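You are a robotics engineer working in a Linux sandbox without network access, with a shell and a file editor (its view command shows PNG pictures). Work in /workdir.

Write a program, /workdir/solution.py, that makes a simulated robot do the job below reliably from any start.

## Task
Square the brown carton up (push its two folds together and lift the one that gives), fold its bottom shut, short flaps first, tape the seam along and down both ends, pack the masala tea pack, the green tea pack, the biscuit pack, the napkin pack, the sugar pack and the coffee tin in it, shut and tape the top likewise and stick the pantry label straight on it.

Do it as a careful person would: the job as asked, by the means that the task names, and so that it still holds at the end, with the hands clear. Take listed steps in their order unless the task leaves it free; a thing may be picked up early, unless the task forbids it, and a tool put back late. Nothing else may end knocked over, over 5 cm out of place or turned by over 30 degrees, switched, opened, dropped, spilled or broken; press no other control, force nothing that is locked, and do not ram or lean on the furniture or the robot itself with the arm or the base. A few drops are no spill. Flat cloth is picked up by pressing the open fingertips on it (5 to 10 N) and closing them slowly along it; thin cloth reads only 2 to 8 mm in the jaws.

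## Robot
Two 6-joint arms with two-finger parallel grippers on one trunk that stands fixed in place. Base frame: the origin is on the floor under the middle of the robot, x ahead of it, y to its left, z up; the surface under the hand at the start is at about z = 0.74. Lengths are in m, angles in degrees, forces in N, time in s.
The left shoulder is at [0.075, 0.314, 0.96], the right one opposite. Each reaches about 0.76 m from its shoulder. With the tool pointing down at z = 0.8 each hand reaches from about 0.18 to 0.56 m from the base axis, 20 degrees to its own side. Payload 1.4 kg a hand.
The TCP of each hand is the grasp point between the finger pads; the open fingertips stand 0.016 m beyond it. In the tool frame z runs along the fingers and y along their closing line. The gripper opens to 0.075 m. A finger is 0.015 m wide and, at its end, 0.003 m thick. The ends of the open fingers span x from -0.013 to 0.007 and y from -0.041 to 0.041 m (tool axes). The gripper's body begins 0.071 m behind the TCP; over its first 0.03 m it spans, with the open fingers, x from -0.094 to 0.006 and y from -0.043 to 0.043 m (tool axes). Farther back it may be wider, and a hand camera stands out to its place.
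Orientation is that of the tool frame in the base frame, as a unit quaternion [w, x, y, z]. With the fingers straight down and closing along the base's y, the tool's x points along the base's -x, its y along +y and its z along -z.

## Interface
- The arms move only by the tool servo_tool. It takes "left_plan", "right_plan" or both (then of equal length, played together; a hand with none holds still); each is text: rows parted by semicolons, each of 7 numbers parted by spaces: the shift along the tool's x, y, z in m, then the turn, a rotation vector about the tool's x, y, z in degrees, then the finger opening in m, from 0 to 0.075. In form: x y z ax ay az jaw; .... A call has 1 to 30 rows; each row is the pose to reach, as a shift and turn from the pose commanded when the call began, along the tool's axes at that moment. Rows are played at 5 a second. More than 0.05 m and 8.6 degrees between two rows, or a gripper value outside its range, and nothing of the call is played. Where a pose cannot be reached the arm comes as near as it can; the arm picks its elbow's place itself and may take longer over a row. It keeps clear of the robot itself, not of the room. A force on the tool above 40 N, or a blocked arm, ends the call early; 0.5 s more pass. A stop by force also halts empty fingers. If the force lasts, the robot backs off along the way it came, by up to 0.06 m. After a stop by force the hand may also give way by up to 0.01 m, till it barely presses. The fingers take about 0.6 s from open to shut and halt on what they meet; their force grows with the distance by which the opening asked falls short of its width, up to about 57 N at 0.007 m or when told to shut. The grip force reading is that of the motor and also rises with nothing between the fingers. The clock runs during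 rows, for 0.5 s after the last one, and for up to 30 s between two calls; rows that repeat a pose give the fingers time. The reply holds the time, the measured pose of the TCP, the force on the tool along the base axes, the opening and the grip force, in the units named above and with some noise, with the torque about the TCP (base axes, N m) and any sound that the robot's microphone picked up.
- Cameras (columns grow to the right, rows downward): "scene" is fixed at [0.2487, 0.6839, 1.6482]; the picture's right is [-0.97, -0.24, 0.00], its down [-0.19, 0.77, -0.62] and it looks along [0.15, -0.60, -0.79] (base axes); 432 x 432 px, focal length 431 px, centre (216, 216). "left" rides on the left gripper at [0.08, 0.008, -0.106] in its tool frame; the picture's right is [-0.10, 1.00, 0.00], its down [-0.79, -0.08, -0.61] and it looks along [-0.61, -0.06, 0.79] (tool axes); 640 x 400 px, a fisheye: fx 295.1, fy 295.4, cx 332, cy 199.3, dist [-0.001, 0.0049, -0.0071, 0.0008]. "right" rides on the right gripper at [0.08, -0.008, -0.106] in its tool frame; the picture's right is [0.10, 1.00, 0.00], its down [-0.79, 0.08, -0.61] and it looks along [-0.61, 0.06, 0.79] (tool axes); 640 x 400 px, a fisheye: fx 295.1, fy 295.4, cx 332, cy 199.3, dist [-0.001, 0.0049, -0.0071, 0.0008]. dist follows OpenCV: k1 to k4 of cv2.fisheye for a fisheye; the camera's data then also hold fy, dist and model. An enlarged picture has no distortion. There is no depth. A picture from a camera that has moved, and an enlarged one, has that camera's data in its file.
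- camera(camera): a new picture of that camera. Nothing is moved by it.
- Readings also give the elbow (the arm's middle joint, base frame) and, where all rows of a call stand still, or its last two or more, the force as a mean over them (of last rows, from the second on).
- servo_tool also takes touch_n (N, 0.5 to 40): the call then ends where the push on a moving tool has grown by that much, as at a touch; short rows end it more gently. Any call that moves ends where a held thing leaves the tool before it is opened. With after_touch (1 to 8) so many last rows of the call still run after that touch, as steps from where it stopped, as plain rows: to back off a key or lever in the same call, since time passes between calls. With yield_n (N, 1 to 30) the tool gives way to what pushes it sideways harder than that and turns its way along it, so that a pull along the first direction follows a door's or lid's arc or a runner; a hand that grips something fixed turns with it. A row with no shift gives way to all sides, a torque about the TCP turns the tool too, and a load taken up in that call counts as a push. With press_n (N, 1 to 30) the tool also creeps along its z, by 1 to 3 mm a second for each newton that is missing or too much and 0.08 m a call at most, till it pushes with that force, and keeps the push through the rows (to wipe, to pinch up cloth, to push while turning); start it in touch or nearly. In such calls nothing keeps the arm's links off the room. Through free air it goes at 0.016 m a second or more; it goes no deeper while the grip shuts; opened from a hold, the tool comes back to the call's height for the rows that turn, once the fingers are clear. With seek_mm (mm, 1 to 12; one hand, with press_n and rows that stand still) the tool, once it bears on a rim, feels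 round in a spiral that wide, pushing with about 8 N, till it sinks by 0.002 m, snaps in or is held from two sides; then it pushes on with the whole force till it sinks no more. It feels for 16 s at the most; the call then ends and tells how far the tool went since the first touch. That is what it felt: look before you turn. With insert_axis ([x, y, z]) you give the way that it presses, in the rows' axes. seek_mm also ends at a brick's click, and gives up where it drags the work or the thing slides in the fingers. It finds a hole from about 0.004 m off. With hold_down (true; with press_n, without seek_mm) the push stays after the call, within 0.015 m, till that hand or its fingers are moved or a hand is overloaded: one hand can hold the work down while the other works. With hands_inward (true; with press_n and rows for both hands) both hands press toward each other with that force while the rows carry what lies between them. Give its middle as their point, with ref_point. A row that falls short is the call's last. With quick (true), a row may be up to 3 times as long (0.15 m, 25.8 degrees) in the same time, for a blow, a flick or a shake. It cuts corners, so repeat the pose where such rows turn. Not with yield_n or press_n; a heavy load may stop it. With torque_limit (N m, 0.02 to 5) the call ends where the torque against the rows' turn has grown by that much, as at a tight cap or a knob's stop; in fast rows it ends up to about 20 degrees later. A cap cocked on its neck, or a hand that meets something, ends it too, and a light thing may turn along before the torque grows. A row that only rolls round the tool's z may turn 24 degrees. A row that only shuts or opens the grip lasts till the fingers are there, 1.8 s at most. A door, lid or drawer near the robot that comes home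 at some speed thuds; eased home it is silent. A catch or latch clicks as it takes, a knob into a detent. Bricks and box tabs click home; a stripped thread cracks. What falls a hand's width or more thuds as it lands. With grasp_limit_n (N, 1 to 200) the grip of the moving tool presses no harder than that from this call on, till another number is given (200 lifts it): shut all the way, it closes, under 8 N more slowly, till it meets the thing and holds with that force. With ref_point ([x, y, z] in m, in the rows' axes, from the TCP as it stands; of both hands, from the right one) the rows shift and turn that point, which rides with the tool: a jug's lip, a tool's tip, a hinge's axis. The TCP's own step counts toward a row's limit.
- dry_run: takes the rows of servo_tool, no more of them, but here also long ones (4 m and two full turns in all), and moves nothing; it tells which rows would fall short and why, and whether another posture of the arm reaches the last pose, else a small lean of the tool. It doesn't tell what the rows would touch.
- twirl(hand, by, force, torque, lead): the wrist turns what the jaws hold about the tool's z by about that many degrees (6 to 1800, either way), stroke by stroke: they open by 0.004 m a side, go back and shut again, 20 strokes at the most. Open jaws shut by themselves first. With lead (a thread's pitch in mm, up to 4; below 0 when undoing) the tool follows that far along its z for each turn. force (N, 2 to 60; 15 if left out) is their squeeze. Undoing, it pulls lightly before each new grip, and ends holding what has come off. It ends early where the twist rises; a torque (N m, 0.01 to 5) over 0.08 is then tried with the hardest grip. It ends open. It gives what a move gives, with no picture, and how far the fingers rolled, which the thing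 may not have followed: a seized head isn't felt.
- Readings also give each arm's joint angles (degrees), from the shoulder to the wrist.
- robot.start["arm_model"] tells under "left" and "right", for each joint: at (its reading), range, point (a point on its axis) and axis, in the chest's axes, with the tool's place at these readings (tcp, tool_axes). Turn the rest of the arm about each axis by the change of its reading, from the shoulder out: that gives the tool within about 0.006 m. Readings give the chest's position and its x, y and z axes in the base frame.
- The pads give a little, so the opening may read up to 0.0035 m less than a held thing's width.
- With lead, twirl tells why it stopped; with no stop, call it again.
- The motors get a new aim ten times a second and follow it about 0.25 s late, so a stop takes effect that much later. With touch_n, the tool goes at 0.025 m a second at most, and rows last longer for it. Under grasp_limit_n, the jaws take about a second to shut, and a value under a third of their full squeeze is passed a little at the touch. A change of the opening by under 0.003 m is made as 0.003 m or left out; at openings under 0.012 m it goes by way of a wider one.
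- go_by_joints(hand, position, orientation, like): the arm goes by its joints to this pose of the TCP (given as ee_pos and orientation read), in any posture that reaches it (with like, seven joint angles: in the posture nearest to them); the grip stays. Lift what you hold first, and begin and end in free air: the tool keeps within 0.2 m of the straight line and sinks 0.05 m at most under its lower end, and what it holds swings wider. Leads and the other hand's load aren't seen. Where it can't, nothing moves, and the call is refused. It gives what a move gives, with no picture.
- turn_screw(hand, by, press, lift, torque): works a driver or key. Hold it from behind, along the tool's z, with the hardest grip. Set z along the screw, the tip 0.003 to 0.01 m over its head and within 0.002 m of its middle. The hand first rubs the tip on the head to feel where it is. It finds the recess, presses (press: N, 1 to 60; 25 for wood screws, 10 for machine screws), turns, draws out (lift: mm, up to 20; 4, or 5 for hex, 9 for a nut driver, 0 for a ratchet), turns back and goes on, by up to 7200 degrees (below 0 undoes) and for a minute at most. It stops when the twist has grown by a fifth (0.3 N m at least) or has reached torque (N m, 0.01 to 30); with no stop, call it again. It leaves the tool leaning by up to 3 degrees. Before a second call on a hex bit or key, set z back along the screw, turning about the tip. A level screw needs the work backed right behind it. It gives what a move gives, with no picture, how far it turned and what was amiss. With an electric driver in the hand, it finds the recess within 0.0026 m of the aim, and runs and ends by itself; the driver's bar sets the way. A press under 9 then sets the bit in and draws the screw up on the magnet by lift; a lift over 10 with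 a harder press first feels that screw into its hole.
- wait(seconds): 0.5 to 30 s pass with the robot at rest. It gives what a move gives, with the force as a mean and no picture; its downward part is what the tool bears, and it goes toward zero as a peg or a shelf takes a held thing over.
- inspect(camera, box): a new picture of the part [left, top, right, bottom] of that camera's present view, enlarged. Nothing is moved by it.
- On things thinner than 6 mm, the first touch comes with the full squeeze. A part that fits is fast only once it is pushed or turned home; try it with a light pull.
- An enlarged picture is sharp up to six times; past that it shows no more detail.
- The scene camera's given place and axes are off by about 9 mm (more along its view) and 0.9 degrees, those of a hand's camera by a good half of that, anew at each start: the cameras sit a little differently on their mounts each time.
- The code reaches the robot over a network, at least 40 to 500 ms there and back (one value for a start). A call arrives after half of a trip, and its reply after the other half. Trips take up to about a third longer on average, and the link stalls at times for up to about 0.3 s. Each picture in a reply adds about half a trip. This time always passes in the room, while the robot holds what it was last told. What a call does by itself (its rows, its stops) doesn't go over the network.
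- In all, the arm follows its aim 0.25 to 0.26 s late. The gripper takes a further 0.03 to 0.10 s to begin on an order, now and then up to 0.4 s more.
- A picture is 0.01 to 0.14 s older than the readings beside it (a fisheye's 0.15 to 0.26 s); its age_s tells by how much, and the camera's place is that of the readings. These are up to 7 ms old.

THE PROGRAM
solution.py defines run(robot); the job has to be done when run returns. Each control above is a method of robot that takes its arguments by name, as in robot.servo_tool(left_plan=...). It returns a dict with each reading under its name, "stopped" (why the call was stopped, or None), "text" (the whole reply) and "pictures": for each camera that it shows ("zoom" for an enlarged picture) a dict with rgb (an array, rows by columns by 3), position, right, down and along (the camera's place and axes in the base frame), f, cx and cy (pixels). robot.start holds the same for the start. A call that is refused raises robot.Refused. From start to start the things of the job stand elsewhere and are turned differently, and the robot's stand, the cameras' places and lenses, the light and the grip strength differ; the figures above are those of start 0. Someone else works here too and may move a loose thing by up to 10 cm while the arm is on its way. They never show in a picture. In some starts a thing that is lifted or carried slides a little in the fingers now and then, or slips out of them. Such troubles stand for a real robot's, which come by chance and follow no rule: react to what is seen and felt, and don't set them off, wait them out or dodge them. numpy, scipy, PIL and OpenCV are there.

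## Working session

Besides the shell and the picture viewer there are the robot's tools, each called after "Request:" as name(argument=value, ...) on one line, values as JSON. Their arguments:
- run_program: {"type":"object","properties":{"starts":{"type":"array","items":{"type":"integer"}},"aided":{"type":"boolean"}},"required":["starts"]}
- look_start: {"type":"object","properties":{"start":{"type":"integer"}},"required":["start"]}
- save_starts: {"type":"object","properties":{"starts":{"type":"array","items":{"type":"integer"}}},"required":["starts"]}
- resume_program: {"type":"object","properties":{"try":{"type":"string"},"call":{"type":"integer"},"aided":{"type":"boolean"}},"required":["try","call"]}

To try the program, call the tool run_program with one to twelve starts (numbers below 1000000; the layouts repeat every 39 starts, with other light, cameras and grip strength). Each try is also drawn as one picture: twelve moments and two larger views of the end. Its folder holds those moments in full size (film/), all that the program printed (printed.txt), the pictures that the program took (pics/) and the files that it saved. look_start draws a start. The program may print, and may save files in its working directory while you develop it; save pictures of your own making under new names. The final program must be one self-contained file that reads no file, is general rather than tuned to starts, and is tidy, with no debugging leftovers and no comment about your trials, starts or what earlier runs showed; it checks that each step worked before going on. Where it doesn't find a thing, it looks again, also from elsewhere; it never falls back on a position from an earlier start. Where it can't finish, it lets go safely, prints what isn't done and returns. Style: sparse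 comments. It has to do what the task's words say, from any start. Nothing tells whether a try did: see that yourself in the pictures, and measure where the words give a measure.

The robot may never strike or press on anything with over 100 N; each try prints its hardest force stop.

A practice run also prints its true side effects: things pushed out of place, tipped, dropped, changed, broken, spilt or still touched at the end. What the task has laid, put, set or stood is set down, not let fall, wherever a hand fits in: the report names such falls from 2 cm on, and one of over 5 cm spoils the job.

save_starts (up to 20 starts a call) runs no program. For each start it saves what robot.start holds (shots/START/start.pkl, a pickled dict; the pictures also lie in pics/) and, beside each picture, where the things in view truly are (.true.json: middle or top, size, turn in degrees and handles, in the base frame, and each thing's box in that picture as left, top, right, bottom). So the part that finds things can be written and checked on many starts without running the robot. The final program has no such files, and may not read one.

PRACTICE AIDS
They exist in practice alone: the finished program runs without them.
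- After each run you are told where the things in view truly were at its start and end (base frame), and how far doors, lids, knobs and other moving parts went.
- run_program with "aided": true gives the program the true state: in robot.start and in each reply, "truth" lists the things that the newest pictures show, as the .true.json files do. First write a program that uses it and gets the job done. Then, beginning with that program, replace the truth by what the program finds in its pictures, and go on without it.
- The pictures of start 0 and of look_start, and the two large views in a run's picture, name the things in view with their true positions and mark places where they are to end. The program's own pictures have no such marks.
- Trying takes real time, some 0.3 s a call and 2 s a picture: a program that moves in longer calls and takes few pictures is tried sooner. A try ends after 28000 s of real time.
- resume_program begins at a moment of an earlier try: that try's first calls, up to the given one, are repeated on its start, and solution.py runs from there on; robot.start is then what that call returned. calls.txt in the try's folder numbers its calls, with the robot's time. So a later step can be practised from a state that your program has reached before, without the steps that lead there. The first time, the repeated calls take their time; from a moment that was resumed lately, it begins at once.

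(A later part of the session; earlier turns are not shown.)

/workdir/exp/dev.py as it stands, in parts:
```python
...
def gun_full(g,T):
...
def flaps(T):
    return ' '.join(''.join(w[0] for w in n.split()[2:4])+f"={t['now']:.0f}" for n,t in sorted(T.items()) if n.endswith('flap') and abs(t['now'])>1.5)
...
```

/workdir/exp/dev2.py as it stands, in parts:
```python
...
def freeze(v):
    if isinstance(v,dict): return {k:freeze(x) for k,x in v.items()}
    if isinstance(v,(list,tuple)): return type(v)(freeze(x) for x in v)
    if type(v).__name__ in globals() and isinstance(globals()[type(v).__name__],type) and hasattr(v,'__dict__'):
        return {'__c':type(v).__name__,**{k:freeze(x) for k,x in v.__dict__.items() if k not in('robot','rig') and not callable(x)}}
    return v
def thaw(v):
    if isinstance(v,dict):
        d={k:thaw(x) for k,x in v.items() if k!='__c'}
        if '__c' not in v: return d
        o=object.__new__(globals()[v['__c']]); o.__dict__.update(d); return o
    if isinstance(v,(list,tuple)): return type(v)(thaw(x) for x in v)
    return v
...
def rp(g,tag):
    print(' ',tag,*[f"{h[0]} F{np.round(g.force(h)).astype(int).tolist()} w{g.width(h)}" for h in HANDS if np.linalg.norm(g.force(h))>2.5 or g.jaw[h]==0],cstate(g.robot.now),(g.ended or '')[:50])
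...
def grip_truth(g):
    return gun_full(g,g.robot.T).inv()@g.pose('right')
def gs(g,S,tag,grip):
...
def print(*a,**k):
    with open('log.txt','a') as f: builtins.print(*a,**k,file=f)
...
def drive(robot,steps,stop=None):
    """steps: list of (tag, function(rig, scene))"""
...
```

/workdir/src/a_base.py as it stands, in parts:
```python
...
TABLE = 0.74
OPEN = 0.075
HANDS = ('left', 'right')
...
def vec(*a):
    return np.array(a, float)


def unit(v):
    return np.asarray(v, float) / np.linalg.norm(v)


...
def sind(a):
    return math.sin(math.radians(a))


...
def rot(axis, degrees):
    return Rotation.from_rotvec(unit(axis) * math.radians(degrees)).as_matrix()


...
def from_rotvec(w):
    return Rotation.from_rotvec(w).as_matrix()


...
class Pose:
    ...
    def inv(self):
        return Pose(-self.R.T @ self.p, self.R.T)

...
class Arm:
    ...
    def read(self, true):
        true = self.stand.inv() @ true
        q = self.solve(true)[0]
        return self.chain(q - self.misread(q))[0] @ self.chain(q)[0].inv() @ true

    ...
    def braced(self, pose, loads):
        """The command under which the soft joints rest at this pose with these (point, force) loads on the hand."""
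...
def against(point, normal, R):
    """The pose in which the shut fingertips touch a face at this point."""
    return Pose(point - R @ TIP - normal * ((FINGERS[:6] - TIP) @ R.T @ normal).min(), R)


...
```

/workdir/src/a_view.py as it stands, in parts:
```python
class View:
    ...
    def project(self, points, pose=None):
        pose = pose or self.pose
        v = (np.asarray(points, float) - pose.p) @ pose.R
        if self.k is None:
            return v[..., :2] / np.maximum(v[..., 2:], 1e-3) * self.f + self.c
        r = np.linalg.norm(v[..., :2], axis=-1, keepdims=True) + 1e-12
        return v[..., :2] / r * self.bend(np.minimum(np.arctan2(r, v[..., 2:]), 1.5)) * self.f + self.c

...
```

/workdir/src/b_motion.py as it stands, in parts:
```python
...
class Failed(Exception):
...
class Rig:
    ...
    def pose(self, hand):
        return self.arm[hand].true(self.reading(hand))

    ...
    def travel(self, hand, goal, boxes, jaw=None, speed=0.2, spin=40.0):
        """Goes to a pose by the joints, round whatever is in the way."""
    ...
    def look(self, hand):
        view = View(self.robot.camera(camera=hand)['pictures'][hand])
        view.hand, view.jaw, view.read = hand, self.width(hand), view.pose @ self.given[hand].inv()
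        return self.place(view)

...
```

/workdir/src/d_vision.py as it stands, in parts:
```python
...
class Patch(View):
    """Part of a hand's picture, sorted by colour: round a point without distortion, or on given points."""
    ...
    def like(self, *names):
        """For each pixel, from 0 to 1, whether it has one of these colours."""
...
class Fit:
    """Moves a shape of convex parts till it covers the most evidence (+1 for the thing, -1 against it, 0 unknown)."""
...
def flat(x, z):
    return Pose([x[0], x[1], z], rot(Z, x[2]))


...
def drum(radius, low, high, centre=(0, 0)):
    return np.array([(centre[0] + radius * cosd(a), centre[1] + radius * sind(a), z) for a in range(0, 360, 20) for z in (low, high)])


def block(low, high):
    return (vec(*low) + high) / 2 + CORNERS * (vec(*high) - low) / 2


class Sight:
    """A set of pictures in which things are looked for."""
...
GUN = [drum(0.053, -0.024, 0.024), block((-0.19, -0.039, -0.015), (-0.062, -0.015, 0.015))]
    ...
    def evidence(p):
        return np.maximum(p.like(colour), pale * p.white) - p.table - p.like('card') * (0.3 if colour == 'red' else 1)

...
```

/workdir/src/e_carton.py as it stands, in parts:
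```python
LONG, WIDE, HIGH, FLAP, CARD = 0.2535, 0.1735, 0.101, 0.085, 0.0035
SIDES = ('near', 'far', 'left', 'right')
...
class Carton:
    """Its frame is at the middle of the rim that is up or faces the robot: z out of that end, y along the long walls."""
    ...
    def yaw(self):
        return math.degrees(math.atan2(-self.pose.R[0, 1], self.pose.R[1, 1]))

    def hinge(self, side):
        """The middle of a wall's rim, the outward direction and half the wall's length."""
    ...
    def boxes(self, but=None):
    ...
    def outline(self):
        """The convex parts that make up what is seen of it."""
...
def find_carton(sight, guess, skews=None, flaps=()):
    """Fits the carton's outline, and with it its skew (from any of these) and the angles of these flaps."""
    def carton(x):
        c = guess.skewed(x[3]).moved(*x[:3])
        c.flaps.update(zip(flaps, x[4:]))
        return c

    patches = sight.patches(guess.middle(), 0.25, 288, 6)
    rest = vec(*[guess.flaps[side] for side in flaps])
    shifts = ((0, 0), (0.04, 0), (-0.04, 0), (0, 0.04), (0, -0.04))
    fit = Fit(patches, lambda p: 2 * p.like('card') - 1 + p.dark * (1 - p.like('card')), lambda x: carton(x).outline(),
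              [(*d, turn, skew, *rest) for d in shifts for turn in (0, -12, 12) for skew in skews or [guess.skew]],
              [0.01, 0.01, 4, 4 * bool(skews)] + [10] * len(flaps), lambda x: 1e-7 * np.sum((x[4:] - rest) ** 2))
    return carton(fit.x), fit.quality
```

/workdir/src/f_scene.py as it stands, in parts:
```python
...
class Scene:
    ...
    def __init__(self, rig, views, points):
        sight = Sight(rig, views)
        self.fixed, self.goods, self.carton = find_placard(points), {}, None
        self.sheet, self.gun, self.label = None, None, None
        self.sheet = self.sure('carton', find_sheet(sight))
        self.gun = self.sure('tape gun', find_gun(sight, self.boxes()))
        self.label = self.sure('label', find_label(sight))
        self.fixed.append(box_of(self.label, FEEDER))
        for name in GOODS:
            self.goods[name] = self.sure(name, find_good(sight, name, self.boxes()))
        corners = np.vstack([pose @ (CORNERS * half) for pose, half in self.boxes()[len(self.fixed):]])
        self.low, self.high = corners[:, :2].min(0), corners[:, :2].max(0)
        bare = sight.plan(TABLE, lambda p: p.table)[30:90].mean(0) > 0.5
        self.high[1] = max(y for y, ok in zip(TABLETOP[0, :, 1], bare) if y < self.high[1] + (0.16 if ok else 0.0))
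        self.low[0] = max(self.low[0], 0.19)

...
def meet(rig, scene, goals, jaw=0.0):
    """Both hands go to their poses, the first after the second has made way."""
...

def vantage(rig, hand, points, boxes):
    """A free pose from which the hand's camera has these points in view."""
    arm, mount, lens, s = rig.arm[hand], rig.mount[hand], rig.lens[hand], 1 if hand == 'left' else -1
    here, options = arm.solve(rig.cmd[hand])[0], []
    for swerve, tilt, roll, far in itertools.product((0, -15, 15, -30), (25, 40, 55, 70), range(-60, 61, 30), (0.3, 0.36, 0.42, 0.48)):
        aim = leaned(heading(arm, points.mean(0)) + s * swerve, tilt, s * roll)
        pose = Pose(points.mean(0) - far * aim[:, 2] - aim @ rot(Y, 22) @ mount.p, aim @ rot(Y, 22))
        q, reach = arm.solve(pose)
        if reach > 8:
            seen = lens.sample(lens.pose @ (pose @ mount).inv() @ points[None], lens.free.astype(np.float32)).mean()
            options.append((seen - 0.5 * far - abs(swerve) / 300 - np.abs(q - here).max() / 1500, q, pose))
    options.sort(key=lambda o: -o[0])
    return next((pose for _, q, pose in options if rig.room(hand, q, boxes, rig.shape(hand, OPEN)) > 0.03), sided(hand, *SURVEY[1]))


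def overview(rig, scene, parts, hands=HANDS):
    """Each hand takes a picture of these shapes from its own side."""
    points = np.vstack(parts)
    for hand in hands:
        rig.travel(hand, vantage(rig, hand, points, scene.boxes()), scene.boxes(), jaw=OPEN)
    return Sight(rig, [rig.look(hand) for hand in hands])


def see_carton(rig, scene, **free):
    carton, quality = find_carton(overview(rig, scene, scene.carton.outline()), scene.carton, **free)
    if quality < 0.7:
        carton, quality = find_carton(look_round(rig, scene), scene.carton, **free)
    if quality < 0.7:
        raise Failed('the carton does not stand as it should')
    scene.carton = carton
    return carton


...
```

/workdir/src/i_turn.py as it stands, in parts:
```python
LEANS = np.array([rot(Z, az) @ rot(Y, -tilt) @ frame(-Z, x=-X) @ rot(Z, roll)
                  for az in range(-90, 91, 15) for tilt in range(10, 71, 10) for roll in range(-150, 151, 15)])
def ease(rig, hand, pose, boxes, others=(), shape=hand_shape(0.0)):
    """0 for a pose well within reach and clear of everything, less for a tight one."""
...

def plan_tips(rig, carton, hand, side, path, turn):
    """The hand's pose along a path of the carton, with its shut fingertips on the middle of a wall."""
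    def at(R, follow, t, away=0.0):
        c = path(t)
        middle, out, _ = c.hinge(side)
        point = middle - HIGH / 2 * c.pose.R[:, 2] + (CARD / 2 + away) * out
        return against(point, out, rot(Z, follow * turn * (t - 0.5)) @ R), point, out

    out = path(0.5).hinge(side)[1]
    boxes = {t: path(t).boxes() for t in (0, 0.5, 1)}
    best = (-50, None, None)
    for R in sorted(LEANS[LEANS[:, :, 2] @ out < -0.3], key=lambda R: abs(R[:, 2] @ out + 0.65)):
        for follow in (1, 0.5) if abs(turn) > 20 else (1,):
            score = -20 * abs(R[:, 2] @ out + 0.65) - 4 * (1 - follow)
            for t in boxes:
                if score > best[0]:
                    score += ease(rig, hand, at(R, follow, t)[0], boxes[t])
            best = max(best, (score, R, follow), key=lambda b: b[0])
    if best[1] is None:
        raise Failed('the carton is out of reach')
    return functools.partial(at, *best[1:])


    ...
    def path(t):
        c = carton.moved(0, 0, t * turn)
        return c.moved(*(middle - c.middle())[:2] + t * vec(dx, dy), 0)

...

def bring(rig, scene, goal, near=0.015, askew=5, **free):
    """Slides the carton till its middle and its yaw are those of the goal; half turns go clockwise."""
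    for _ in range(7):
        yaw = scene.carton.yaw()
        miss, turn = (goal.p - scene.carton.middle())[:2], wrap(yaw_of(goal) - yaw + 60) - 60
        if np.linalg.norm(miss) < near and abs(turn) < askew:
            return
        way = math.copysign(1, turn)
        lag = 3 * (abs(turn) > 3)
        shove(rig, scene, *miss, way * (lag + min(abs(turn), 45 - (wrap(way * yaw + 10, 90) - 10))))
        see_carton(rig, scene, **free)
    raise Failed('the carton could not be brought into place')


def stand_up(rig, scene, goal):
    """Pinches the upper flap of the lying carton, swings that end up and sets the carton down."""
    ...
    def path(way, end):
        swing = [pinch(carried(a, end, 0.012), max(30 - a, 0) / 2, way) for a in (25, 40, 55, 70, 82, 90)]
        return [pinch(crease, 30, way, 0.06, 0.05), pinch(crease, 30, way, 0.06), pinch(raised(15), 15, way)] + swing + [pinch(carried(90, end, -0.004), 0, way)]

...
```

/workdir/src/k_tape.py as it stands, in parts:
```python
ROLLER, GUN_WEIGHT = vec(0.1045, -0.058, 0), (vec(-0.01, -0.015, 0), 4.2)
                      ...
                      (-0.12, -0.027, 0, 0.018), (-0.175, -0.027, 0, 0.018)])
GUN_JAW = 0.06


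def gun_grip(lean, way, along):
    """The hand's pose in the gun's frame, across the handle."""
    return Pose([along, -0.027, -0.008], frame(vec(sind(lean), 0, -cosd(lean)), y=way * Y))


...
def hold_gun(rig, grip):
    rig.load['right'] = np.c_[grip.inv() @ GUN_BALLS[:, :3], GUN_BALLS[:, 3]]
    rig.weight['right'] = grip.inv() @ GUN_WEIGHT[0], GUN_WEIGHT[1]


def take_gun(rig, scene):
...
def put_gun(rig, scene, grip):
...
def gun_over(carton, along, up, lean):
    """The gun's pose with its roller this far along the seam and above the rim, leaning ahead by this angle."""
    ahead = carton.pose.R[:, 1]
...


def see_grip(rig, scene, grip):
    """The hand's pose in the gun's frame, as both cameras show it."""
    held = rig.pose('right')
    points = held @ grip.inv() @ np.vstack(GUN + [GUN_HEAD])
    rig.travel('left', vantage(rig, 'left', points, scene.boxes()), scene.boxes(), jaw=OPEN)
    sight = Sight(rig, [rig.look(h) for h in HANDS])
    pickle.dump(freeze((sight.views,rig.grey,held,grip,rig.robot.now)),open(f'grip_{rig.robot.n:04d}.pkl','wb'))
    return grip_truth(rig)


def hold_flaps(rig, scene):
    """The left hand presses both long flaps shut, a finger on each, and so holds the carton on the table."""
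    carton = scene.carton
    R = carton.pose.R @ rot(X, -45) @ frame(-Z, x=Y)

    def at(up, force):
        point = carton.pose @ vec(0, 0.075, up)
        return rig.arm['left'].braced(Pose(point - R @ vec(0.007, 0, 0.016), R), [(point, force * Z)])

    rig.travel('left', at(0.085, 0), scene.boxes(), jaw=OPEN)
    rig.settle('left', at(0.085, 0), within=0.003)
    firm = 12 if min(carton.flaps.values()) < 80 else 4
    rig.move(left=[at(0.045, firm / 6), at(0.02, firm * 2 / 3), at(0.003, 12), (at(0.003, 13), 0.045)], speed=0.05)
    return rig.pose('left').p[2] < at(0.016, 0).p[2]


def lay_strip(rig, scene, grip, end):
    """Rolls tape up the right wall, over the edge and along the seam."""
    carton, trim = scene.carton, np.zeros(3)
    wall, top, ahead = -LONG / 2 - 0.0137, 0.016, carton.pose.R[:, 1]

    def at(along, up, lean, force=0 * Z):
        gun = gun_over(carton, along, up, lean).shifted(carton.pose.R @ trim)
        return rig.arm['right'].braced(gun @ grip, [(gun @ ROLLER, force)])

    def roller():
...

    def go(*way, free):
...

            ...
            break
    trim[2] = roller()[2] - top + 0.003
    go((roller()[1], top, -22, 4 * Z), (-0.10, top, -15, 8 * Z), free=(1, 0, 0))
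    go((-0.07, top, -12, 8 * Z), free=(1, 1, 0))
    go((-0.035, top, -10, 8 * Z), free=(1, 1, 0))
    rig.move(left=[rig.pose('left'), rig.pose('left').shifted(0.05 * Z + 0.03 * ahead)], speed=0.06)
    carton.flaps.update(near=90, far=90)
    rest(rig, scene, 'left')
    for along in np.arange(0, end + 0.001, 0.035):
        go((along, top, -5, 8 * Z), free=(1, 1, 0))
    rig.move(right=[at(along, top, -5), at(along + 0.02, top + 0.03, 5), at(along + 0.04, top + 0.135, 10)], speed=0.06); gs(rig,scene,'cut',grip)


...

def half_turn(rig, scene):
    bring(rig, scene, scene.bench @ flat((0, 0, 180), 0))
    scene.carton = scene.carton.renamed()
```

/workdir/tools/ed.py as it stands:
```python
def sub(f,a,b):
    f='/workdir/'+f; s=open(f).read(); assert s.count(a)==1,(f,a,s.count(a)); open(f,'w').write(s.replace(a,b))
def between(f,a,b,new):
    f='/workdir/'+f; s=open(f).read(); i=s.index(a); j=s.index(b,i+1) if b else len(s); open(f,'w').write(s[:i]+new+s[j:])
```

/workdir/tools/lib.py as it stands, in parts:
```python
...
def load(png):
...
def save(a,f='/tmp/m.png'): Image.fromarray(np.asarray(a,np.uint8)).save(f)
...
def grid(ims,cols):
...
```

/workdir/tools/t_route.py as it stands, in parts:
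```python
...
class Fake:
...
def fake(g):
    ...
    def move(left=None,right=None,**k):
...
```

```bash
cd /workdir && cat src/a_view.py src/d_vision.py
```

```text
class View:
    """A picture and the camera that took it."""

    def __init__(self, picture):
        self.rgb = np.ascontiguousarray(picture['rgb'][..., :3])
        self.pose = Pose(picture['position'], frame(picture['along'], x=picture['right']))
        self.f = vec(picture['f'], picture.get('fy', picture['f']))
        self.c = vec(picture['cx'], picture['cy'])
        self.k = np.array(picture['dist'], float) if picture.get('model') == 'fisheye' else None

    def bend(self, t):
        s = t * t
        return t * (1 + s * (self.k[0] + s * (self.k[1] + s * (self.k[2] + s * self.k[3]))))

    def project(self, points, pose=None):
        pose = pose or self.pose
        v = (np.asarray(points, float) - pose.p) @ pose.R
        if self.k is None:
            return v[..., :2] / np.maximum(v[..., 2:], 1e-3) * self.f + self.c
        r = np.linalg.norm(v[..., :2], axis=-1, keepdims=True) + 1e-12
        return v[..., :2] / r * self.bend(np.minimum(np.arctan2(r, v[..., 2:]), 1.5)) * self.f + self.c

    def rays(self, pixels):
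        m = (np.asarray(pixels, float) - self.c) / self.f
        if self.k is None:
            v = np.concatenate([m, np.ones_like(m[..., :1])], -1)
            return v / np.linalg.norm(v, axis=-1, keepdims=True) @ self.pose.R.T
        r = np.linalg.norm(m, axis=-1, keepdims=True) + 1e-12
        t = r.copy()
        for _ in range(6):
            t += r - self.bend(t)
        return np.concatenate([m / r * np.sin(t), np.cos(t)], -1) @ self.pose.R.T

    def on_level(self, pixels, z):
        d = self.rays(pixels)
        return self.pose.p + d * ((z - self.pose.p[2]) / np.minimum(d[..., 2:], -1e-3))

    def sample(self, points, image=None):
        px = self.project(points).astype(np.float32)
        return cv2.remap(self.rgb if image is None else image, px[..., 0], px[..., 1], cv2.INTER_LINEAR)


# Colours are (log red/green, log blue/green) against the table's grey: two ends of a range and its width.
TINTS = {'grey': ((0.03, -0.04), (-0.04, 0.06), 0.07), 'card': ((0.2, -0.27), (0.32, -0.47), 0.08),
         'red': ((0.35, -0.14), (1.3, -0.12), 0.17), 'green': ((-0.2, -0.25), (-0.7, -0.55), 0.11),
         'orange': ((0.42, -0.58), (0.58, -1.2), 0.09), 'yellow': ((0.18, -0.62), (0.26, -1.4), 0.08),
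         'blue': ((-0.16, 0.22), (-0.6, 0.55), 0.1)}
CORNERS = np.array(list(itertools.product((-1, 1), repeat=3)), float)
TABLETOP = np.stack(np.meshgrid(np.arange(0.14, 0.92, 0.005), np.arange(-0.76, 0.56, 0.005), [0.0], indexing='ij'), -1)[:, :, 0]


def table_colour(views):
    """The median colour of the bare table in these pictures."""
    points = TABLETOP[24:100:2, 50:230:2] + TABLE * Z
    colours = np.vstack([v.sample(points)[v.sample(points, v.free.astype(np.uint8)) > 0] for v in views]).astype(float)
    return np.median(colours[np.ptp(colours, axis=1) < 0.3 * colours.max(1)], axis=0)


class Patch(View):
    """Part of a hand's picture, sorted by colour: round a point without distortion, or on given points."""

    def __init__(self, view, grey, centre=None, radius=None, size=128, points=None):
        if points is None:
            d = centre - view.pose.p
            R, spread = frame(d, x=view.pose.R[:, 0]), min(radius / math.sqrt(max(d @ d - radius ** 2, 1e-6)), 2.0)
            super().__init__(dict(rgb=view.rgb, position=view.pose.p, along=R[:, 2], right=R[:, 0], f=size / 2 / spread, cx=size / 2, cy=size / 2))
            points = view.pose.p + self.rays(np.stack(np.indices((size, size))[::-1], -1))
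        self.rgb = view.sample(points, cv2.GaussianBlur(view.rgb, (0, 0), 0.6))
        self.free = view.sample(points, view.free.astype(np.float32)) > 0.99
        logs = np.log((self.rgb + 6.0) / (grey + 6.0))
        self.tint = logs[..., ::2] - logs[..., 1:2]
        self.light = logs[..., 1]
        self.dark = np.clip((-0.75 - logs.max(2)) / 0.2 + 0.5, 0, 1)
        plain = self.free & (self.like('grey') > 0.5) & (self.dark < 0.5)
        self.light = self.light - (np.clip(np.median(self.light[plain]), -0.3, 0.2) if plain.sum() > 200 else 0)
        self.white = np.clip((self.light - 0.13) / 0.14, 0, 1) * (np.linalg.norm(self.tint, axis=2) < 0.3)
        self.table = self.like('grey') * (1 - self.white) * np.clip((self.light + 0.6) / 0.3, 0, 1)

    def like(self, *names):
        """For each pixel, from 0 to 1, whether it has one of these colours."""
        total = 0
        for name in names:
            a, b, width = map(np.array, TINTS[name])
            t = np.clip((self.tint - a) @ (b - a) / ((b - a) @ (b - a)), 0, 1)
            total = np.maximum(total, np.clip(1.5 - np.linalg.norm(self.tint - a - t[..., None] * (b - a), axis=2) / width, 0, 1))
        return total

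    def cover(self, parts):
        mask = np.zeros(self.free.shape, np.uint8)
        for part in parts:
            cv2.fillConvexPoly(mask, cv2.convexHull(np.clip(self.project(part) * 16, -1e5, 1e5).astype(np.int32)), 1, shift=4)
        return mask


def climb(score, x, step, finest=0.05):
    """Pattern search for the highest score."""
    x, step, best, size = np.array(x, float), np.array(step, float), score(x), 1.0
    random = np.random.default_rng(0)
    while size > finest:
        before = best
        for d in np.vstack([np.eye(len(x)), random.normal(size=(len(x), len(x))) * 0.6]) * step * size:
            for sign in (1, -1):
                moved = False
                while (s := score(x + sign * d)) > best:
                    x, best, moved = x + sign * d, s, True
                if moved:
                    break
        size *= 0.5 if best <= before + 1e-4 * abs(before) else 0.9
    return x, best


class Fit:
    """Moves a shape of convex parts till it covers the most evidence (+1 for the thing, -1 against it, 0 unknown)."""

    def __init__(self, patches, evidence, shape, starts, step, prior=None):
        maps = [(evidence(p) * p.free).astype(np.float32) for p in patches]
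        area = sum(p.cover(shape(starts[0])).sum() for p in patches) + 1.0

        def score(x):
            parts = shape(x)
            return sum(np.vdot(p.cover(parts), m) for p, m in zip(patches, maps)) / area - (prior(x) if prior else 0)

        starts = sorted(starts, key=score, reverse=True)[:3]
        rough = max((climb(score, x, step, 0.4) for x in starts), key=lambda r: r[1])[0]
        self.x = climb(score, rough, np.array(step) / 2, 0.07)[0]
        inside = [p.cover(shape(self.x)) for p in patches]
        ring = [cv2.dilate(c, np.ones((9, 9), np.uint8)) - cv2.dilate(c, np.ones((3, 3), np.uint8)) for c in inside]
        mean = lambda masks: sum(np.vdot(c, m) for c, m in zip(masks, maps)) / (sum(np.vdot(c, np.abs(m)) for c, m in zip(masks, maps)) + 30)
        self.inside, self.quality = mean(inside), (mean(inside) - mean(ring)) / 2


def flat(x, z):
    return Pose([x[0], x[1], z], rot(Z, x[2]))


def yaw_of(pose):
    return math.degrees(math.atan2(pose.R[1, 0], pose.R[0, 0]))


def box_of(pose, part):
    return pose @ Pose((part.max(0) + part.min(0)) / 2), np.ptp(part, axis=0) / 2


def drum(radius, low, high, centre=(0, 0)):
    return np.array([(centre[0] + radius * cosd(a), centre[1] + radius * sind(a), z) for a in range(0, 360, 20) for z in (low, high)])


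def block(low, high):
    return (vec(*low) + high) / 2 + CORNERS * (vec(*high) - low) / 2


class Sight:
    """A set of pictures in which things are looked for."""

    def __init__(self, rig, views):
        self.views, self.grey = views, rig.grey
        self.levels = {}

    def worth(self, view, points):
        d = view.pose.p - points
        far = np.linalg.norm(d, axis=-1)
        return view.sample(points, view.free.astype(np.float32)) * np.clip(d[..., 2] / far, 0.05, 1) / np.maximum(far, 0.25)

    def patches(self, centre, radius, size=128, most=4):
        points = centre + 0.5 * radius * CORNERS[None] * (1, 1, 0.3)
        worth = [(w > 0).mean() ** 2 * w.mean() for w in (self.worth(v, points) for v in self.views)]
        chosen = [self.views[k] for k in np.argsort(worth)[::-1][:most] if worth[k] >= 0.2 * max(worth)]
        return [Patch(v, self.grey[v.hand], centre, radius, size) for v in chosen]

    def plan(self, z, measure):
        """A map of the table at this height with the mean, over the pictures, of what the measure gives."""
        if z not in self.levels:
            points = TABLETOP + z * Z
            self.levels[z] = [(Patch(v, self.grey[v.hand], points=points), self.worth(v, points) ** 2) for v in self.views]
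        return sum(measure(p) * w for p, w in self.levels[z]) / (sum(w for _, w in self.levels[z]) + 0.3)


def peaks(plan, width, count=3):
    plan = cv2.GaussianBlur(plan, (0, 0), width / 0.005)
    found = []
    for _ in range(count):
        at = TABLETOP.reshape(-1, 3)[plan.argmax()]
        if found and plan.max() < 0.3 * found[0][1]:
            break
        found.append((at[:2], plan.max()))
        plan = plan * (np.linalg.norm(TABLETOP - at, axis=2) > 3 * width)
    return [at for at, _ in found]


def outside(boxes, margin=0.0):
    """The cells of the table's map that lie under none of these boxes."""
    taken = np.zeros(TABLETOP.shape[:2], np.uint8)
    for pose, half in boxes:
        cells = (pose @ (CORNERS * (half + margin)) - TABLETOP[0, 0])[:, 1::-1] / 0.005
        cv2.fillConvexPoly(taken, cv2.convexHull(np.round(cells * 8).astype(np.int32)), 1, shift=3)
    return taken == 0


def search(sight, evidence, shape, places, yaws, z, radius, size=128, step=0.01):
    """The best fit of a shape that rests on the table, from any of these places and turns."""
    fits = [Fit(sight.patches(vec(*at[:2], z), radius, size), evidence, lambda x: [flat(x, z) @ part for part in shape],
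                [vec(*at[:2], yaw) for yaw in yaws], (step, step, 10)) for at in places]
    best = max(fits, key=lambda f: f.quality)
    return flat(best.x, z), best.quality


TIN = 'coffee tin'
GOODS = {'masala tea pack': ('red', vec(0.085, 0.046, 0.040)), 'green tea pack': ('green', vec(0.085, 0.046, 0.040)),
         'biscuit pack': ('orange', vec(0.090, 0.040, 0.030)), TIN: ('yellow', vec(0.050, 0.050, 0.041)),
         'sugar pack': ('blue', vec(0.062, 0.042, 0.034)), 'napkin pack': ('blue', vec(0.088, 0.050, 0.026))}
GUN_HEIGHT, LABEL_HEIGHT = TABLE + 0.029, 0.815
GUN = [drum(0.053, -0.024, 0.024), block((-0.19, -0.039, -0.015), (-0.062, -0.015, 0.015))]
GUN_HEAD = block((0.04, -0.072, -0.027), (0.118, 0, 0.027))
SHEET_TOP = 0.011
SHEET = [block((-0.1355, -0.2965, 0), (0.1355, 0.1265, SHEET_TOP))]
LABEL, FEEDER = block((-0.057, -0.038, 0), (0.057, 0.038, 0)), block((-0.034, -0.059, -0.075), (0.086, 0.059, 0))


def find_good(sight, name, taken=(), near=None):
    """A good on the table or, if its last pose is given, near that and at that height."""
    colour, size = GOODS[name]
    pale = name not in (TIN, 'biscuit pack')
    z = TABLE + size[2] / 2 if near is None else near.p[2]

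    def evidence(p):
        return np.maximum(p.like(colour), pale * p.white) - p.table - p.like('card') * (0.3 if colour == 'red' else 1)

    shape = [drum(size[0] / 2, -size[2] / 2, size[2] / 2) if name == TIN else CORNERS * size / 2]
    if near is not None:
        pose, quality = search(sight, evidence, shape, [near.p], yaw_of(near) + vec(-30, -15, 0, 15, 30), z, 0.08, 128, 0.006)
        if quality > 0.65:
            return pose, quality
    plan = sight.plan(round(z, 2) + 0.01, lambda p: p.like(colour)) * outside(taken, 0.008)
    if name == 'napkin pack':
        plan = sight.plan(round(z, 2) + 0.01, lambda p: p.white) * np.minimum(cv2.GaussianBlur(plan, (0, 0), 4), 0.05) * outside(taken, 0.015)
    plan = plan * (1 if near is None else np.linalg.norm(TABLETOP[..., :2] - near.p[:2], axis=2) < 0.15)
    return search(sight, evidence, shape, peaks(plan, 0.015), range(0, 180, 20), z, 0.085, 96, 0.008)


def gun_colours(p):
    return p.like('red', 'orange') - p.table - p.like('card')


def find_gun(sight, taken=(), near=None):
    if near is not None:
        return search(sight, gun_colours, GUN, [near.p], yaw_of(near) + vec(-20, -10, 0, 10, 20), GUN_HEIGHT, 0.2, 256, 0.008)
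    ring = cv2.GaussianBlur(sight.plan(TABLE + 0.05, lambda p: p.like('orange')), (0, 0), 7)
    plan = sight.plan(TABLE + 0.05, lambda p: p.like('red')) * ring * outside(taken) * (TABLETOP[..., 1] < -0.1)
    return search(sight, gun_colours, GUN, peaks(plan, 0.025, 2), range(0, 360, 10), GUN_HEIGHT, 0.22, 192)


def find_sheet(sight, near=None):
    centre = peaks(sight.plan(TABLE + 0.005, lambda p: p.like('card')), 0.08, 1)[0] if near is None else near @ (-0.085 * Y)
    yaws = range(-80, 91, 10) if near is None else yaw_of(near) + vec(-20, -10, 0, 10, 20)
    pose, quality = search(sight, lambda p: 2 * p.like('card') - 1 + p.dark, [SHEET[0] + 0.085 * Y], [centre], yaws, TABLE, 0.3, 256)
    return pose @ Pose(0.085 * Y), quality


def find_label(sight, near=None):
    if near is None:
        dark = cv2.GaussianBlur(sight.plan(LABEL_HEIGHT, lambda p: p.dark), (0, 0), 9)
        plan = sight.plan(LABEL_HEIGHT, lambda p: p.white) * dark * (TABLETOP[..., 0] > 0.4) * (TABLETOP[..., 1] < 0)
    places = peaks(plan, 0.025, 2) if near is None else [near]
    return search(sight, lambda p: 2 * np.clip(p.light / 0.3 + 0.5, 0, 1) - 1, [LABEL], places, range(-80, 91, 10), LABEL_HEIGHT, 0.085, 128, 0.008)
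```

```bash
cd /workdir && cat > tools/t_grip.py <<'EOF'
exec(open('/workdir/tools/lib.py').read())
f=sys.argv[1]
views,grey,held,grip,T=thaw(pickle.load(open(f,'rb')))
class G: pass
g=G(); g.pose=lambda h:held; g.grey=grey
gun=gun_full(g,T); print('true grip',gun.inv()@held,'nominal',grip)
ims=[]
for v in views:
    p=Patch(v,grey[v.hand],gun@vec(0.01,-0.02,0),0.15,520); im=p.rgb.copy()
    for part in GUN+[drum(.012,-.025,.025,(.1045,-.058))]:
        cv2.polylines(im,[cv2.convexHull(np.round(p.project(gun@part)).astype(np.int32))],True,(0,255,255),1)
    ims.append(im)
save(np.hstack(ims))
EOF
python3 tools/t_grip.py runs/080_start22/grip_0336.pkl
```

```text
true grip [-0.0711, -0.0273, 0.008] x[0.93, 0.01, 0.36] z[0.36, 0.0, -0.93] nominal [-0.083, -0.027, -0.008] x[0.88, 0.0, 0.47] z[0.47, 0.0, -0.88]
```

View /tmp/m.png

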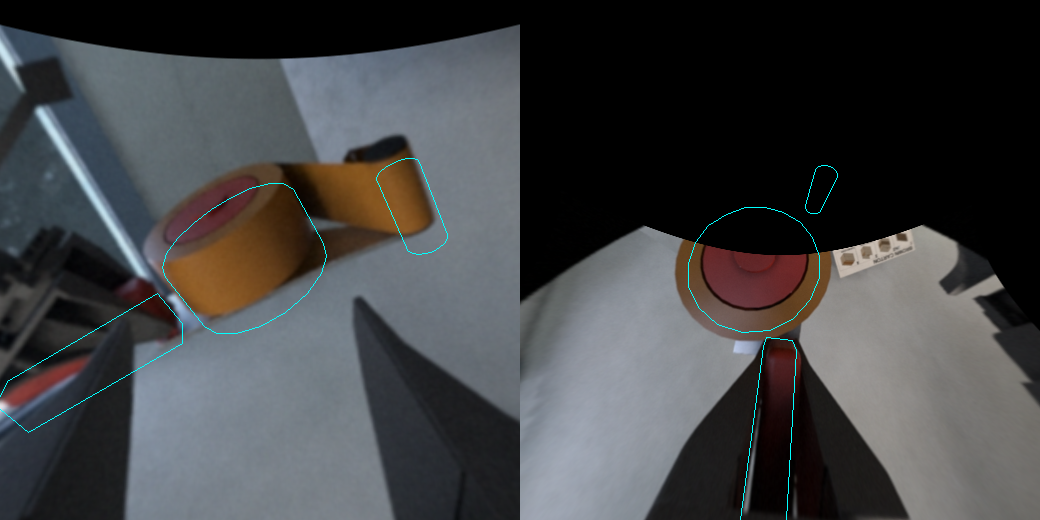

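```bash
cd /workdir && cat > /tmp/p.py <<'EOF'
import sys; sys.path.insert(0,'/workdir/tools')
from ed import *
between('src/k_tape.py','def see_grip','def hold_flaps','''def find_grip(sight, held, grip):
    """The hand's pose in the gun's frame, from the outline of the roll, the tape and the roller."""
    def moved(x):
        return grip @ Pose(x[:3], from_rotvec(np.radians(x[3:])))

    def shape(x):
        gun = held @ moved(x).inv()
        return [gun @ part for part in GUN_TAPE]

    patches = [Patch(v, sight.grey[v.hand], held @ grip.inv() @ vec(0.03, -0.02, 0), 0.14, 256) for v in sight.views]
    spread = vec(0.012, 0.003, 0.006, 2, 8, 2)
    fit = Fit(patches, lambda p: p.like('red', 'orange') - p.like('grey') * (1 - p.dark), shape,
              [vec(0, 0, 0, 0, a, 0) for a in (-10, 0, 10)], spread / 2, lambda x: 0.002 * np.sum((x / spread) ** 2))
    return moved(fit.x), fit.quality


def see_grip(rig, scene, grip):
    held = rig.pose('right')
    rig.travel('left', vantage(rig, 'left', held @ grip.inv() @ np.vstack(GUN_TAPE), scene.boxes()), scene.boxes(), jaw=OPEN)
    sight = Sight(rig, [rig.look(h) for h in HANDS])
    pickle.dump(freeze((sight.views,rig.grey,held,grip,rig.robot.now)),open(f'grip_{rig.robot.n:04d}.pkl','wb'))
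    seen, quality = find_grip(sight, held, grip)
    print('grip',seen,round(quality,2),'true',grip_truth(rig))
    return seen if quality > 0.6 else None


''')
sub('src/k_tape.py','GUN_JAW = 0.06\n','''GUN_TAPE = [GUN[0], drum(0.012, -0.024, 0.024, ROLLER), np.array([(*p, z) for p in ((0.04, -0.02), (0.1, -0.069), ROLLER[:2]) for z in (-0.024, 0.024)])]
GUN_JAW = 0.06
''')
EOF
python3 /tmp/p.py; cat > tools/t_grip.py <<'EOF'
exec(open('/workdir/tools/lib.py').read())
ims=[]
for f in sys.argv[1:]:
    views,grey,held,grip,T=thaw(pickle.load(open(f,'rb')))
    class G: pass
    g=G(); g.pose=lambda h:held; g.grey=grey
    seen,q=find_grip(Sight(g,views),held,grip); gun=held@seen.inv()
    print('seen',seen,q,'roller-true',gun@ROLLER-gun_full(g,T)@ROLLER,'roller-nominal',gun@ROLLER-held@grip.inv()@ROLLER)
    for v in views:
        p=Patch(v,grey[v.hand],gun@vec(0.03,-0.02,0),0.13,400); im=p.rgb.copy()
        for part in GUN_TAPE: cv2.polylines(im,[cv2.convexHull(np.round(p.project(gun@part)).astype(np.int32))],True,(0,255,255),1)
        ims.append(im)
save(grid(ims,min(len(ims),4)))
EOF
python3 tools/t_grip.py runs/080_start22/grip_0336.pkl
```

```text
seen [-0.0703, -0.0256, -0.0102] x[0.93, 0.01, 0.36] z[0.36, 0.02, -0.93] 0.8483681 roller-true [-0.017  0.003  0.005] roller-nominal [-0.023 -0.001  0.017]
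```

View /tmp/m.png

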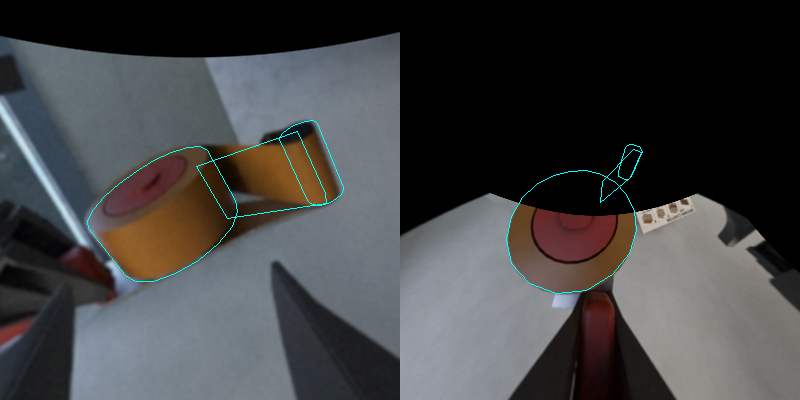

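```bash
cd /workdir && cat > /tmp/p.py <<'EOF'
import sys; sys.path.insert(0,'/workdir/tools')
from ed import *
sub('src/k_tape.py',"((0.04, -0.02), (0.1, -0.069), ROLLER[:2])","((0.047, 0.025), (0.094, -0.064))")
between('src/k_tape.py',"    for along in np.arange(0, end","def half_turn",'''    for along in (0.0, 0.035, 0.07, 0.1):
        go((along, top, -8, 8 * Z), free=(1, 1, 0))
    go((0.12, top, -8, 6 * Z), free=(1, 1, 0))
    go((0.135, top - 0.003, -8, 3 * Z), (0.165, 0.005, -10), free=(1, 1, 0))
    rig.heard = ''
    for up in (-0.015, -0.03, -0.04):
        if 'snap' not in rig.heard:
            go((0.168, up, -10), free=(0, 1, 0))
    rig.move(right=[at(0.172, 0.05, -8), at(0.12, 0.07, -8)], speed=0.06); gs(rig,scene,'cut',grip)


def taped(sight, points, normal):
    """The share of these points of a face that show tape."""
    patches = [(Patch(v, sight.grey[v.hand], points=points[None]), unit(v.pose.p - points.mean(0)) @ normal) for v in sight.views]
    shares = [(p.like('orange') > p.like('card'))[p.free].mean() for p, facing in patches if facing > 0.25 and p.free.mean() > 0.7]
    return max(shares, default=0.0)


def tape_end(rig, scene):
    take_gun(rig, scene)
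    grip = gun_grip(22, -1, -0.075)
    rig.travel('right', gun_over(scene.carton, -0.23, 0.03, -25) @ grip, scene.boxes(), speed=0.08, spin=20); gs(rig,scene,'shown',grip)
    grip = see_grip(rig, scene, grip)
    hold_gun(rig, grip)
    print('held',hold_flaps(rig, scene)); rp(rig,'hold')
    lay_strip(rig, scene, grip)
    put_gun(rig, scene, grip)
    carton = see_carton(rig, scene, flaps=('near', 'far'))
    seam = carton.pose @ np.array([(x, y, 2 * CARD) for x in (-0.012, 0.012) for y in np.linspace(-0.115, 0.1, 15)])
    tail = carton.pose @ np.array([(x, -LONG / 2 - CARD / 2, z) for x in (-0.012, 0, 0.012) for z in np.linspace(-0.005, -0.033, 5)])
    above = taped(scene.sight, seam, Z)
    out = carton.hinge('right')[1]
    rig.travel('right', vantage(rig, 'right', tail, scene.boxes(), out), scene.boxes())
    print('taped', above, taped(Sight(rig, [rig.look('right')]), tail, out))


''')
sub('src/k_tape.py',"def lay_strip(rig, scene, grip, end):\n    \"\"\"Rolls tape up the right wall, over the edge and along the seam.\"\"\"","def lay_strip(rig, scene, grip):\n    \"\"\"Rolls tape up the right wall and along the seam, and dips the gun beyond the far end, where its blade cuts.\"\"\"")
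sub('src/f_scene.py',"def vantage(rig, hand, points, boxes):\n    \"\"\"A free pose from which the hand's camera has these points in view.\"\"\"","def vantage(rig, hand, points, boxes, normal=None):\n    \"\"\"A free pose from which the hand's camera has these points in view, and faces their normal if one is given.\"\"\"")
sub('src/f_scene.py',"            options.append((seen - 0.5","            seen += 0 if normal is None else min(-aim[:, 2] @ normal, 0.7)\n            options.append((seen - 0.5")
sub('src/f_scene.py',"(0, -15, 15, -30)","(0, -15, 15, -30, -45)")
sub('src/f_scene.py',"    carton, quality = find_carton(overview(rig, scene, scene.carton.outline()), scene.carton, **free)\n","    scene.sight = overview(rig, scene, scene.carton.outline())\n    carton, quality = find_carton(scene.sight, scene.carton, **free)\n")
sub('src/f_scene.py',"        self.sheet, self.gun, self.label = None, None, None\n","        self.sheet, self.gun, self.label, self.sight = None, None, None, sight\n")
sub('src/e_carton.py',"lambda p: 2 * p.like('card') - 1 + p.dark * (1 - p.like('card')), lambda x: carton(x).outline(),","evidence, lambda x: carton(x).outline(),")
sub('src/e_carton.py',"    patches = sight.patches(guess.middle()","""    def evidence(p):
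        card = p.like('card', 'orange') if guess.flaps['near'] > 80 or guess.shut else p.like('card')
        return 2 * card - 1 + p.dark * (1 - card)

    patches = sight.patches(guess.middle()""")
between('src/i_turn.py','def plan_tips','def bring','''def plan_tips(rig, hand, side, path, spot, axis, turn):
    """The hand's pose along a path of the carton, with its shut fingertips on a spot of a wall."""
    def at(R, follow, t, away=0.0):
        c = path(t)
        middle, out, _ = c.hinge(side)
        point = middle + c.pose.R @ spot + (CARD / 2 + away) * out
        return against(point, out, rot(axis, follow * turn * (t - 0.5)) @ R), point, out

    out = path(0.5).hinge(side)[1]
    boxes = {t: path(t).boxes() for t in (0, 0.5, 1)}
    best = (-50, None, None)
    for R in sorted(LEANS[LEANS[:, :, 2] @ out < -0.3], key=lambda R: abs(R[:, 2] @ out + 0.7)):
        for follow in (1, 0.75, 0.5) if abs(turn) > 20 else (1,):
            score = -20 * abs(R[:, 2] @ out + 0.7) - 4 * (1 - follow)
            for t in boxes:
                if score > best[0]:
                    score += ease(rig, hand, at(R, follow, t)[0], boxes[t])
            best = max(best, (score, R, follow), key=lambda b: b[0])
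    if best[1] is None:
        raise Failed('the carton is out of reach')
    print('tips',hand,round(best[0]),best[2],Pose(0*Z,best[1]))
    return functools.partial(at, *best[1:])


def squeeze_along(rig, scene, path, spot, axis, turn, force, weight=0.0):
    """Both hands squeeze the carton between their fingertips and take it along a path."""
    sides = sorted(SIDES, key=lambda side: -path(0.5).hinge(side)[1][1])[::3]
    tips = {hand: plan_tips(rig, hand, side, path, spot, axis, turn) for hand, side in zip(HANDS, sides)}

    def at(hand, t, away=0.0, push=0.0):
        pose, point, out = tips[hand](t, away)
        return rig.arm[hand].braced(pose, [(point, push * out - min(8 * t * (1 - t), 1) * weight / 2 * Z)])

    meet(rig, scene, {h: at(h, 0, 0.025) for h in HANDS})
    rig.move(**{h: [at(h, 0), at(h, 0, 0, force)] for h in HANDS}, speed=0.05)
    steps = np.linspace(0, 1, 3 + round(abs(turn) / 10))[1:]
    for t in steps if weight else ():
        rig.move(**{h: at(h, t, 0, force) for h in HANDS}, speed=0.06, spin=25); rp(rig,f'tip {t:.1f}')
    if not weight: rig.move(**{h: [at(h, t, 0, force) for t in steps] for h in HANDS}, speed=0.06, spin=25)
    rig.move(**{h: [at(h, 1), at(h, 1, 0.03)] for h in HANDS}, speed=0.06)
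    scene.carton = path(1)


def shove(rig, scene, dx, dy, turn):
    carton = scene.carton

    def path(t):
        c = carton.moved(0, 0, t * turn)
        return c.moved(*(carton.middle() - c.middle())[:2] + t * vec(dx, dy), 0)

    squeeze_along(rig, scene, path, -HIGH / 2 * Z, Z, turn, 4)


def tip_over(rig, scene, spot, goal):
    """Rolls the carton a quarter turn away from the robot, with the fingertips on its end walls as an axle."""
    carton = scene.carton
    axis, axle = carton.pose.R[:, 1], carton.pose @ spot

    def path(t):
        R = rot(axis, 90 * t) @ carton.pose.R
        low = (block((-WIDE / 2, 0, -carton.depth), (WIDE / 2, 0, 0)) - spot) @ R[2]
        height = TABLE - low.min() + 0.015 * sind(180 * t)
        return carton.at(Pose(vec(*axle[:2] + t * (goal - axle[:2]), height) - R @ spot, R))

    squeeze_along(rig, scene, path, spot, axis, 90, 7, 1.6)


def turn_upright(rig, scene):
    goal = scene.stowage.p[:2]
    tip_over(rig, scene, vec(-0.05, 0, -0.064), goal + (0.035, 0))
    see_carton(rig, scene)
    tip_over(rig, scene, vec(0, 0, -0.097), goal)
    scene.carton = Carton(flat((*goal, scene.carton.yaw()), TABLE + HIGH + 2 * CARD), shut=True)
    see_carton(rig, scene)


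''')
EOF
python3 /tmp/p.py; cat > exp/e43.py <<'EOF'
def up(g,S):
    print(stand_up(g,S,S.bench)); see_carton(g,S,skews=(0,))
def strip(g,S):
    S.carton.skew=0.0; tape_end(g,S)
def run(robot):
    drive(robot,[('room',make_room),('square',square_up),('stands',up),('flaps',fold_flaps),('strip1',strip),('half',half_turn),('strip2',strip),('upright',turn_upright)])
EOF
./mk.sh exp/e43.py; cat > /tmp/t.py <<'EOF'
exec(open('/workdir/tools/t_route.py').read().split("if __name__")[0])
fake(g); S.carton=Carton(flat((.35,-.03,0),TABLE+.186),0,dict.fromkeys(SIDES,90))
see_carton=lambda *a,**k:None; rp=lambda *a:None
t=time.time(); turn_upright(g,S); print(time.time()-t,S.carton.pose)
EOF
python3 /tmp/t.py
```

```text
tips left -3 0.5 [0.0, 0.0, 0.0] x[-0.5, -0.66, 0.56] z[0.0, -0.64, -0.77]
tips right -2 0.75 [0.0, 0.0, 0.0] x[-0.71, 0.54, 0.45] z[0.0, 0.64, -0.77]
tips left -2 0.75 [0.0, 0.0, 0.0] x[-0.5, -0.66, 0.56] z[0.0, -0.64, -0.77]
tips right -1 1 [0.0, 0.0, 0.0] x[-1.0, 0.0, -0.0] z[0.0, 0.77, -0.64]
0.8384013175964355 [0.33, 0.05, 0.848] x[1.0, 0.0, 0.0] z[0.0, 0.0, 1.0]
```

Request:
resume_program(try="079_start22", call=310, aided=true)

```text
start 22: the program ran to its end; ended at 1109 s after 202 calls; force stops 0; side effects: none; picture: runs/082_start22/film.png
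truly, at the start (base frame, m): masala tea pack middle [0.262, 0.278, 0.76], turned 20.0 degrees; brown carton inside top [0.37, 0.083, 0.828], turned -118.0 degrees; green tea pack middle [0.305, 0.399, 0.76], turned -102.0 degrees; biscuit pack middle [0.47, 0.269, 0.755], turned 77.0 degrees; napkin pack middle [0.578, 0.314, 0.753], turned 2.0 degrees; sugar pack middle [0.415, 0.375, 0.757], turned -99.0 degrees; coffee tin middle [0.554, 0.389, 0.76], turned 28.0 degrees; pantry label middle [0.66, -0.217, 0.815], turned -95.0 degrees; brown carton back bottom flap middle [0.248, -0.045, 0.752], turned to 0.0 degrees (shut 90.0, open 0.0); brown carton back wall middle [0.331, -0.088, 0.752], turned to 178.0 degrees (shut 90.0, open 0.0); brown carton front bottom flap middle [0.327, 0.106, 0.742], turned to 0.0 degrees (shut 90.0, open 0.0); brown carton left bottom flap middle [0.349, 0.139, 0.749], turned to 0.0 degrees (shut 90.0, open 0.0); brown carton back top flap middle [0.414, -0.132, 0.752], turned to 0.0 degrees (shut 90.0, open 0.0); brown carton left wall middle [0.429, 0.097, 0.749], turned to 2.0 degrees (shut 90.0, open 0.0); brown carton front top flap middle [0.493, 0.018, 0.742], turned to 0.0 degrees (shut 90.0, open 0.0); brown carton left top flap middle [0.508, 0.056, 0.749], turned to 0.0 degrees (shut 90.0, open 0.0)
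truly, at the end (base frame, m): brown carton middle [0.176, 0.051, 0.792], turned 87.0 degrees; masala tea pack middle [0.262, 0.278, 0.76], turned 20.0 degrees; brown carton inside top [0.263, 0.047, 0.748], turned 87.0 degrees; green tea pack middle [0.305, 0.399, 0.76], turned -102.0 degrees; biscuit pack middle [0.47, 0.269, 0.755], turned 77.0 degrees; napkin pack middle [0.578, 0.314, 0.753], turned 2.0 degrees; sugar pack middle [0.415, 0.375, 0.757], turned -99.0 degrees; coffee tin middle [0.554, 0.389, 0.76], turned 28.0 degrees; pantry label middle [0.66, -0.217, 0.815], turned -95.0 degrees; brown carton right top flap middle [0.269, 0.175, 0.882], turned to 1.4 degrees (shut 90.0, open 0.0); brown carton back top flap middle [0.35, 0.048, 0.886], turned to 0.5 degrees (shut 90.0, open 0.0); brown carton left top flap middle [0.257, -0.076, 0.882], turned to 1.4 degrees (shut 90.0, open 0.0); brown carton front top flap middle [0.176, 0.051, 0.886], turned to -1.1 degrees (shut 90.0, open 0.0); brown carton right wall middle [0.269, 0.176, 0.792], turned to 88.4 degrees (shut 90.0, open 0.0); brown carton back wall middle [0.35, 0.048, 0.792], turned to 91.6 degrees (shut 90.0, open 0.0); brown carton left wall middle [0.257, -0.077, 0.792], turned to 88.4 degrees (shut 90.0, open 0.0)
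truly, parts that move: brown carton back bottom flap turns from 90 (shut) to 0 (open) degrees: 0 at the start, 0 to 90.3 on the way, 90 at the end; brown carton back wall turns from 90 (shut) to 0 (open) degrees: 178 at the start, 91.6 to 178 on the way, 91.6 at the end; brown carton front bottom flap turns from 90 (shut) to 0 (open) degrees: 0 at the start, 0 to 90.3 on the way, 90.2 at the end; brown carton left bottom flap turns from 90 (shut) to 0 (open) degrees: 0 at the start, 0 to 90.2 on the way, 89.9 at the end; brown carton back top flap turns from 90 (shut) to 0 (open) degrees: 0 at the start, 0 to 0.5 on the way, 0.5 at the end; brown carton left wall turns from 90 (shut) to 0 (open) degrees: 2 at the start, 2 to 88.4 on the way, 88.4 at the end; brown carton front top flap turns from 90 (shut) to 0 (open) degrees: 0 at the start, -1.7 to 1.3 on the way, -1.1 at the end; brown carton left top flap turns from 90 (shut) to 0 (open) degrees: 0 at the start, 0 to 10 on the way, 1.4 at the end
ok upright
```

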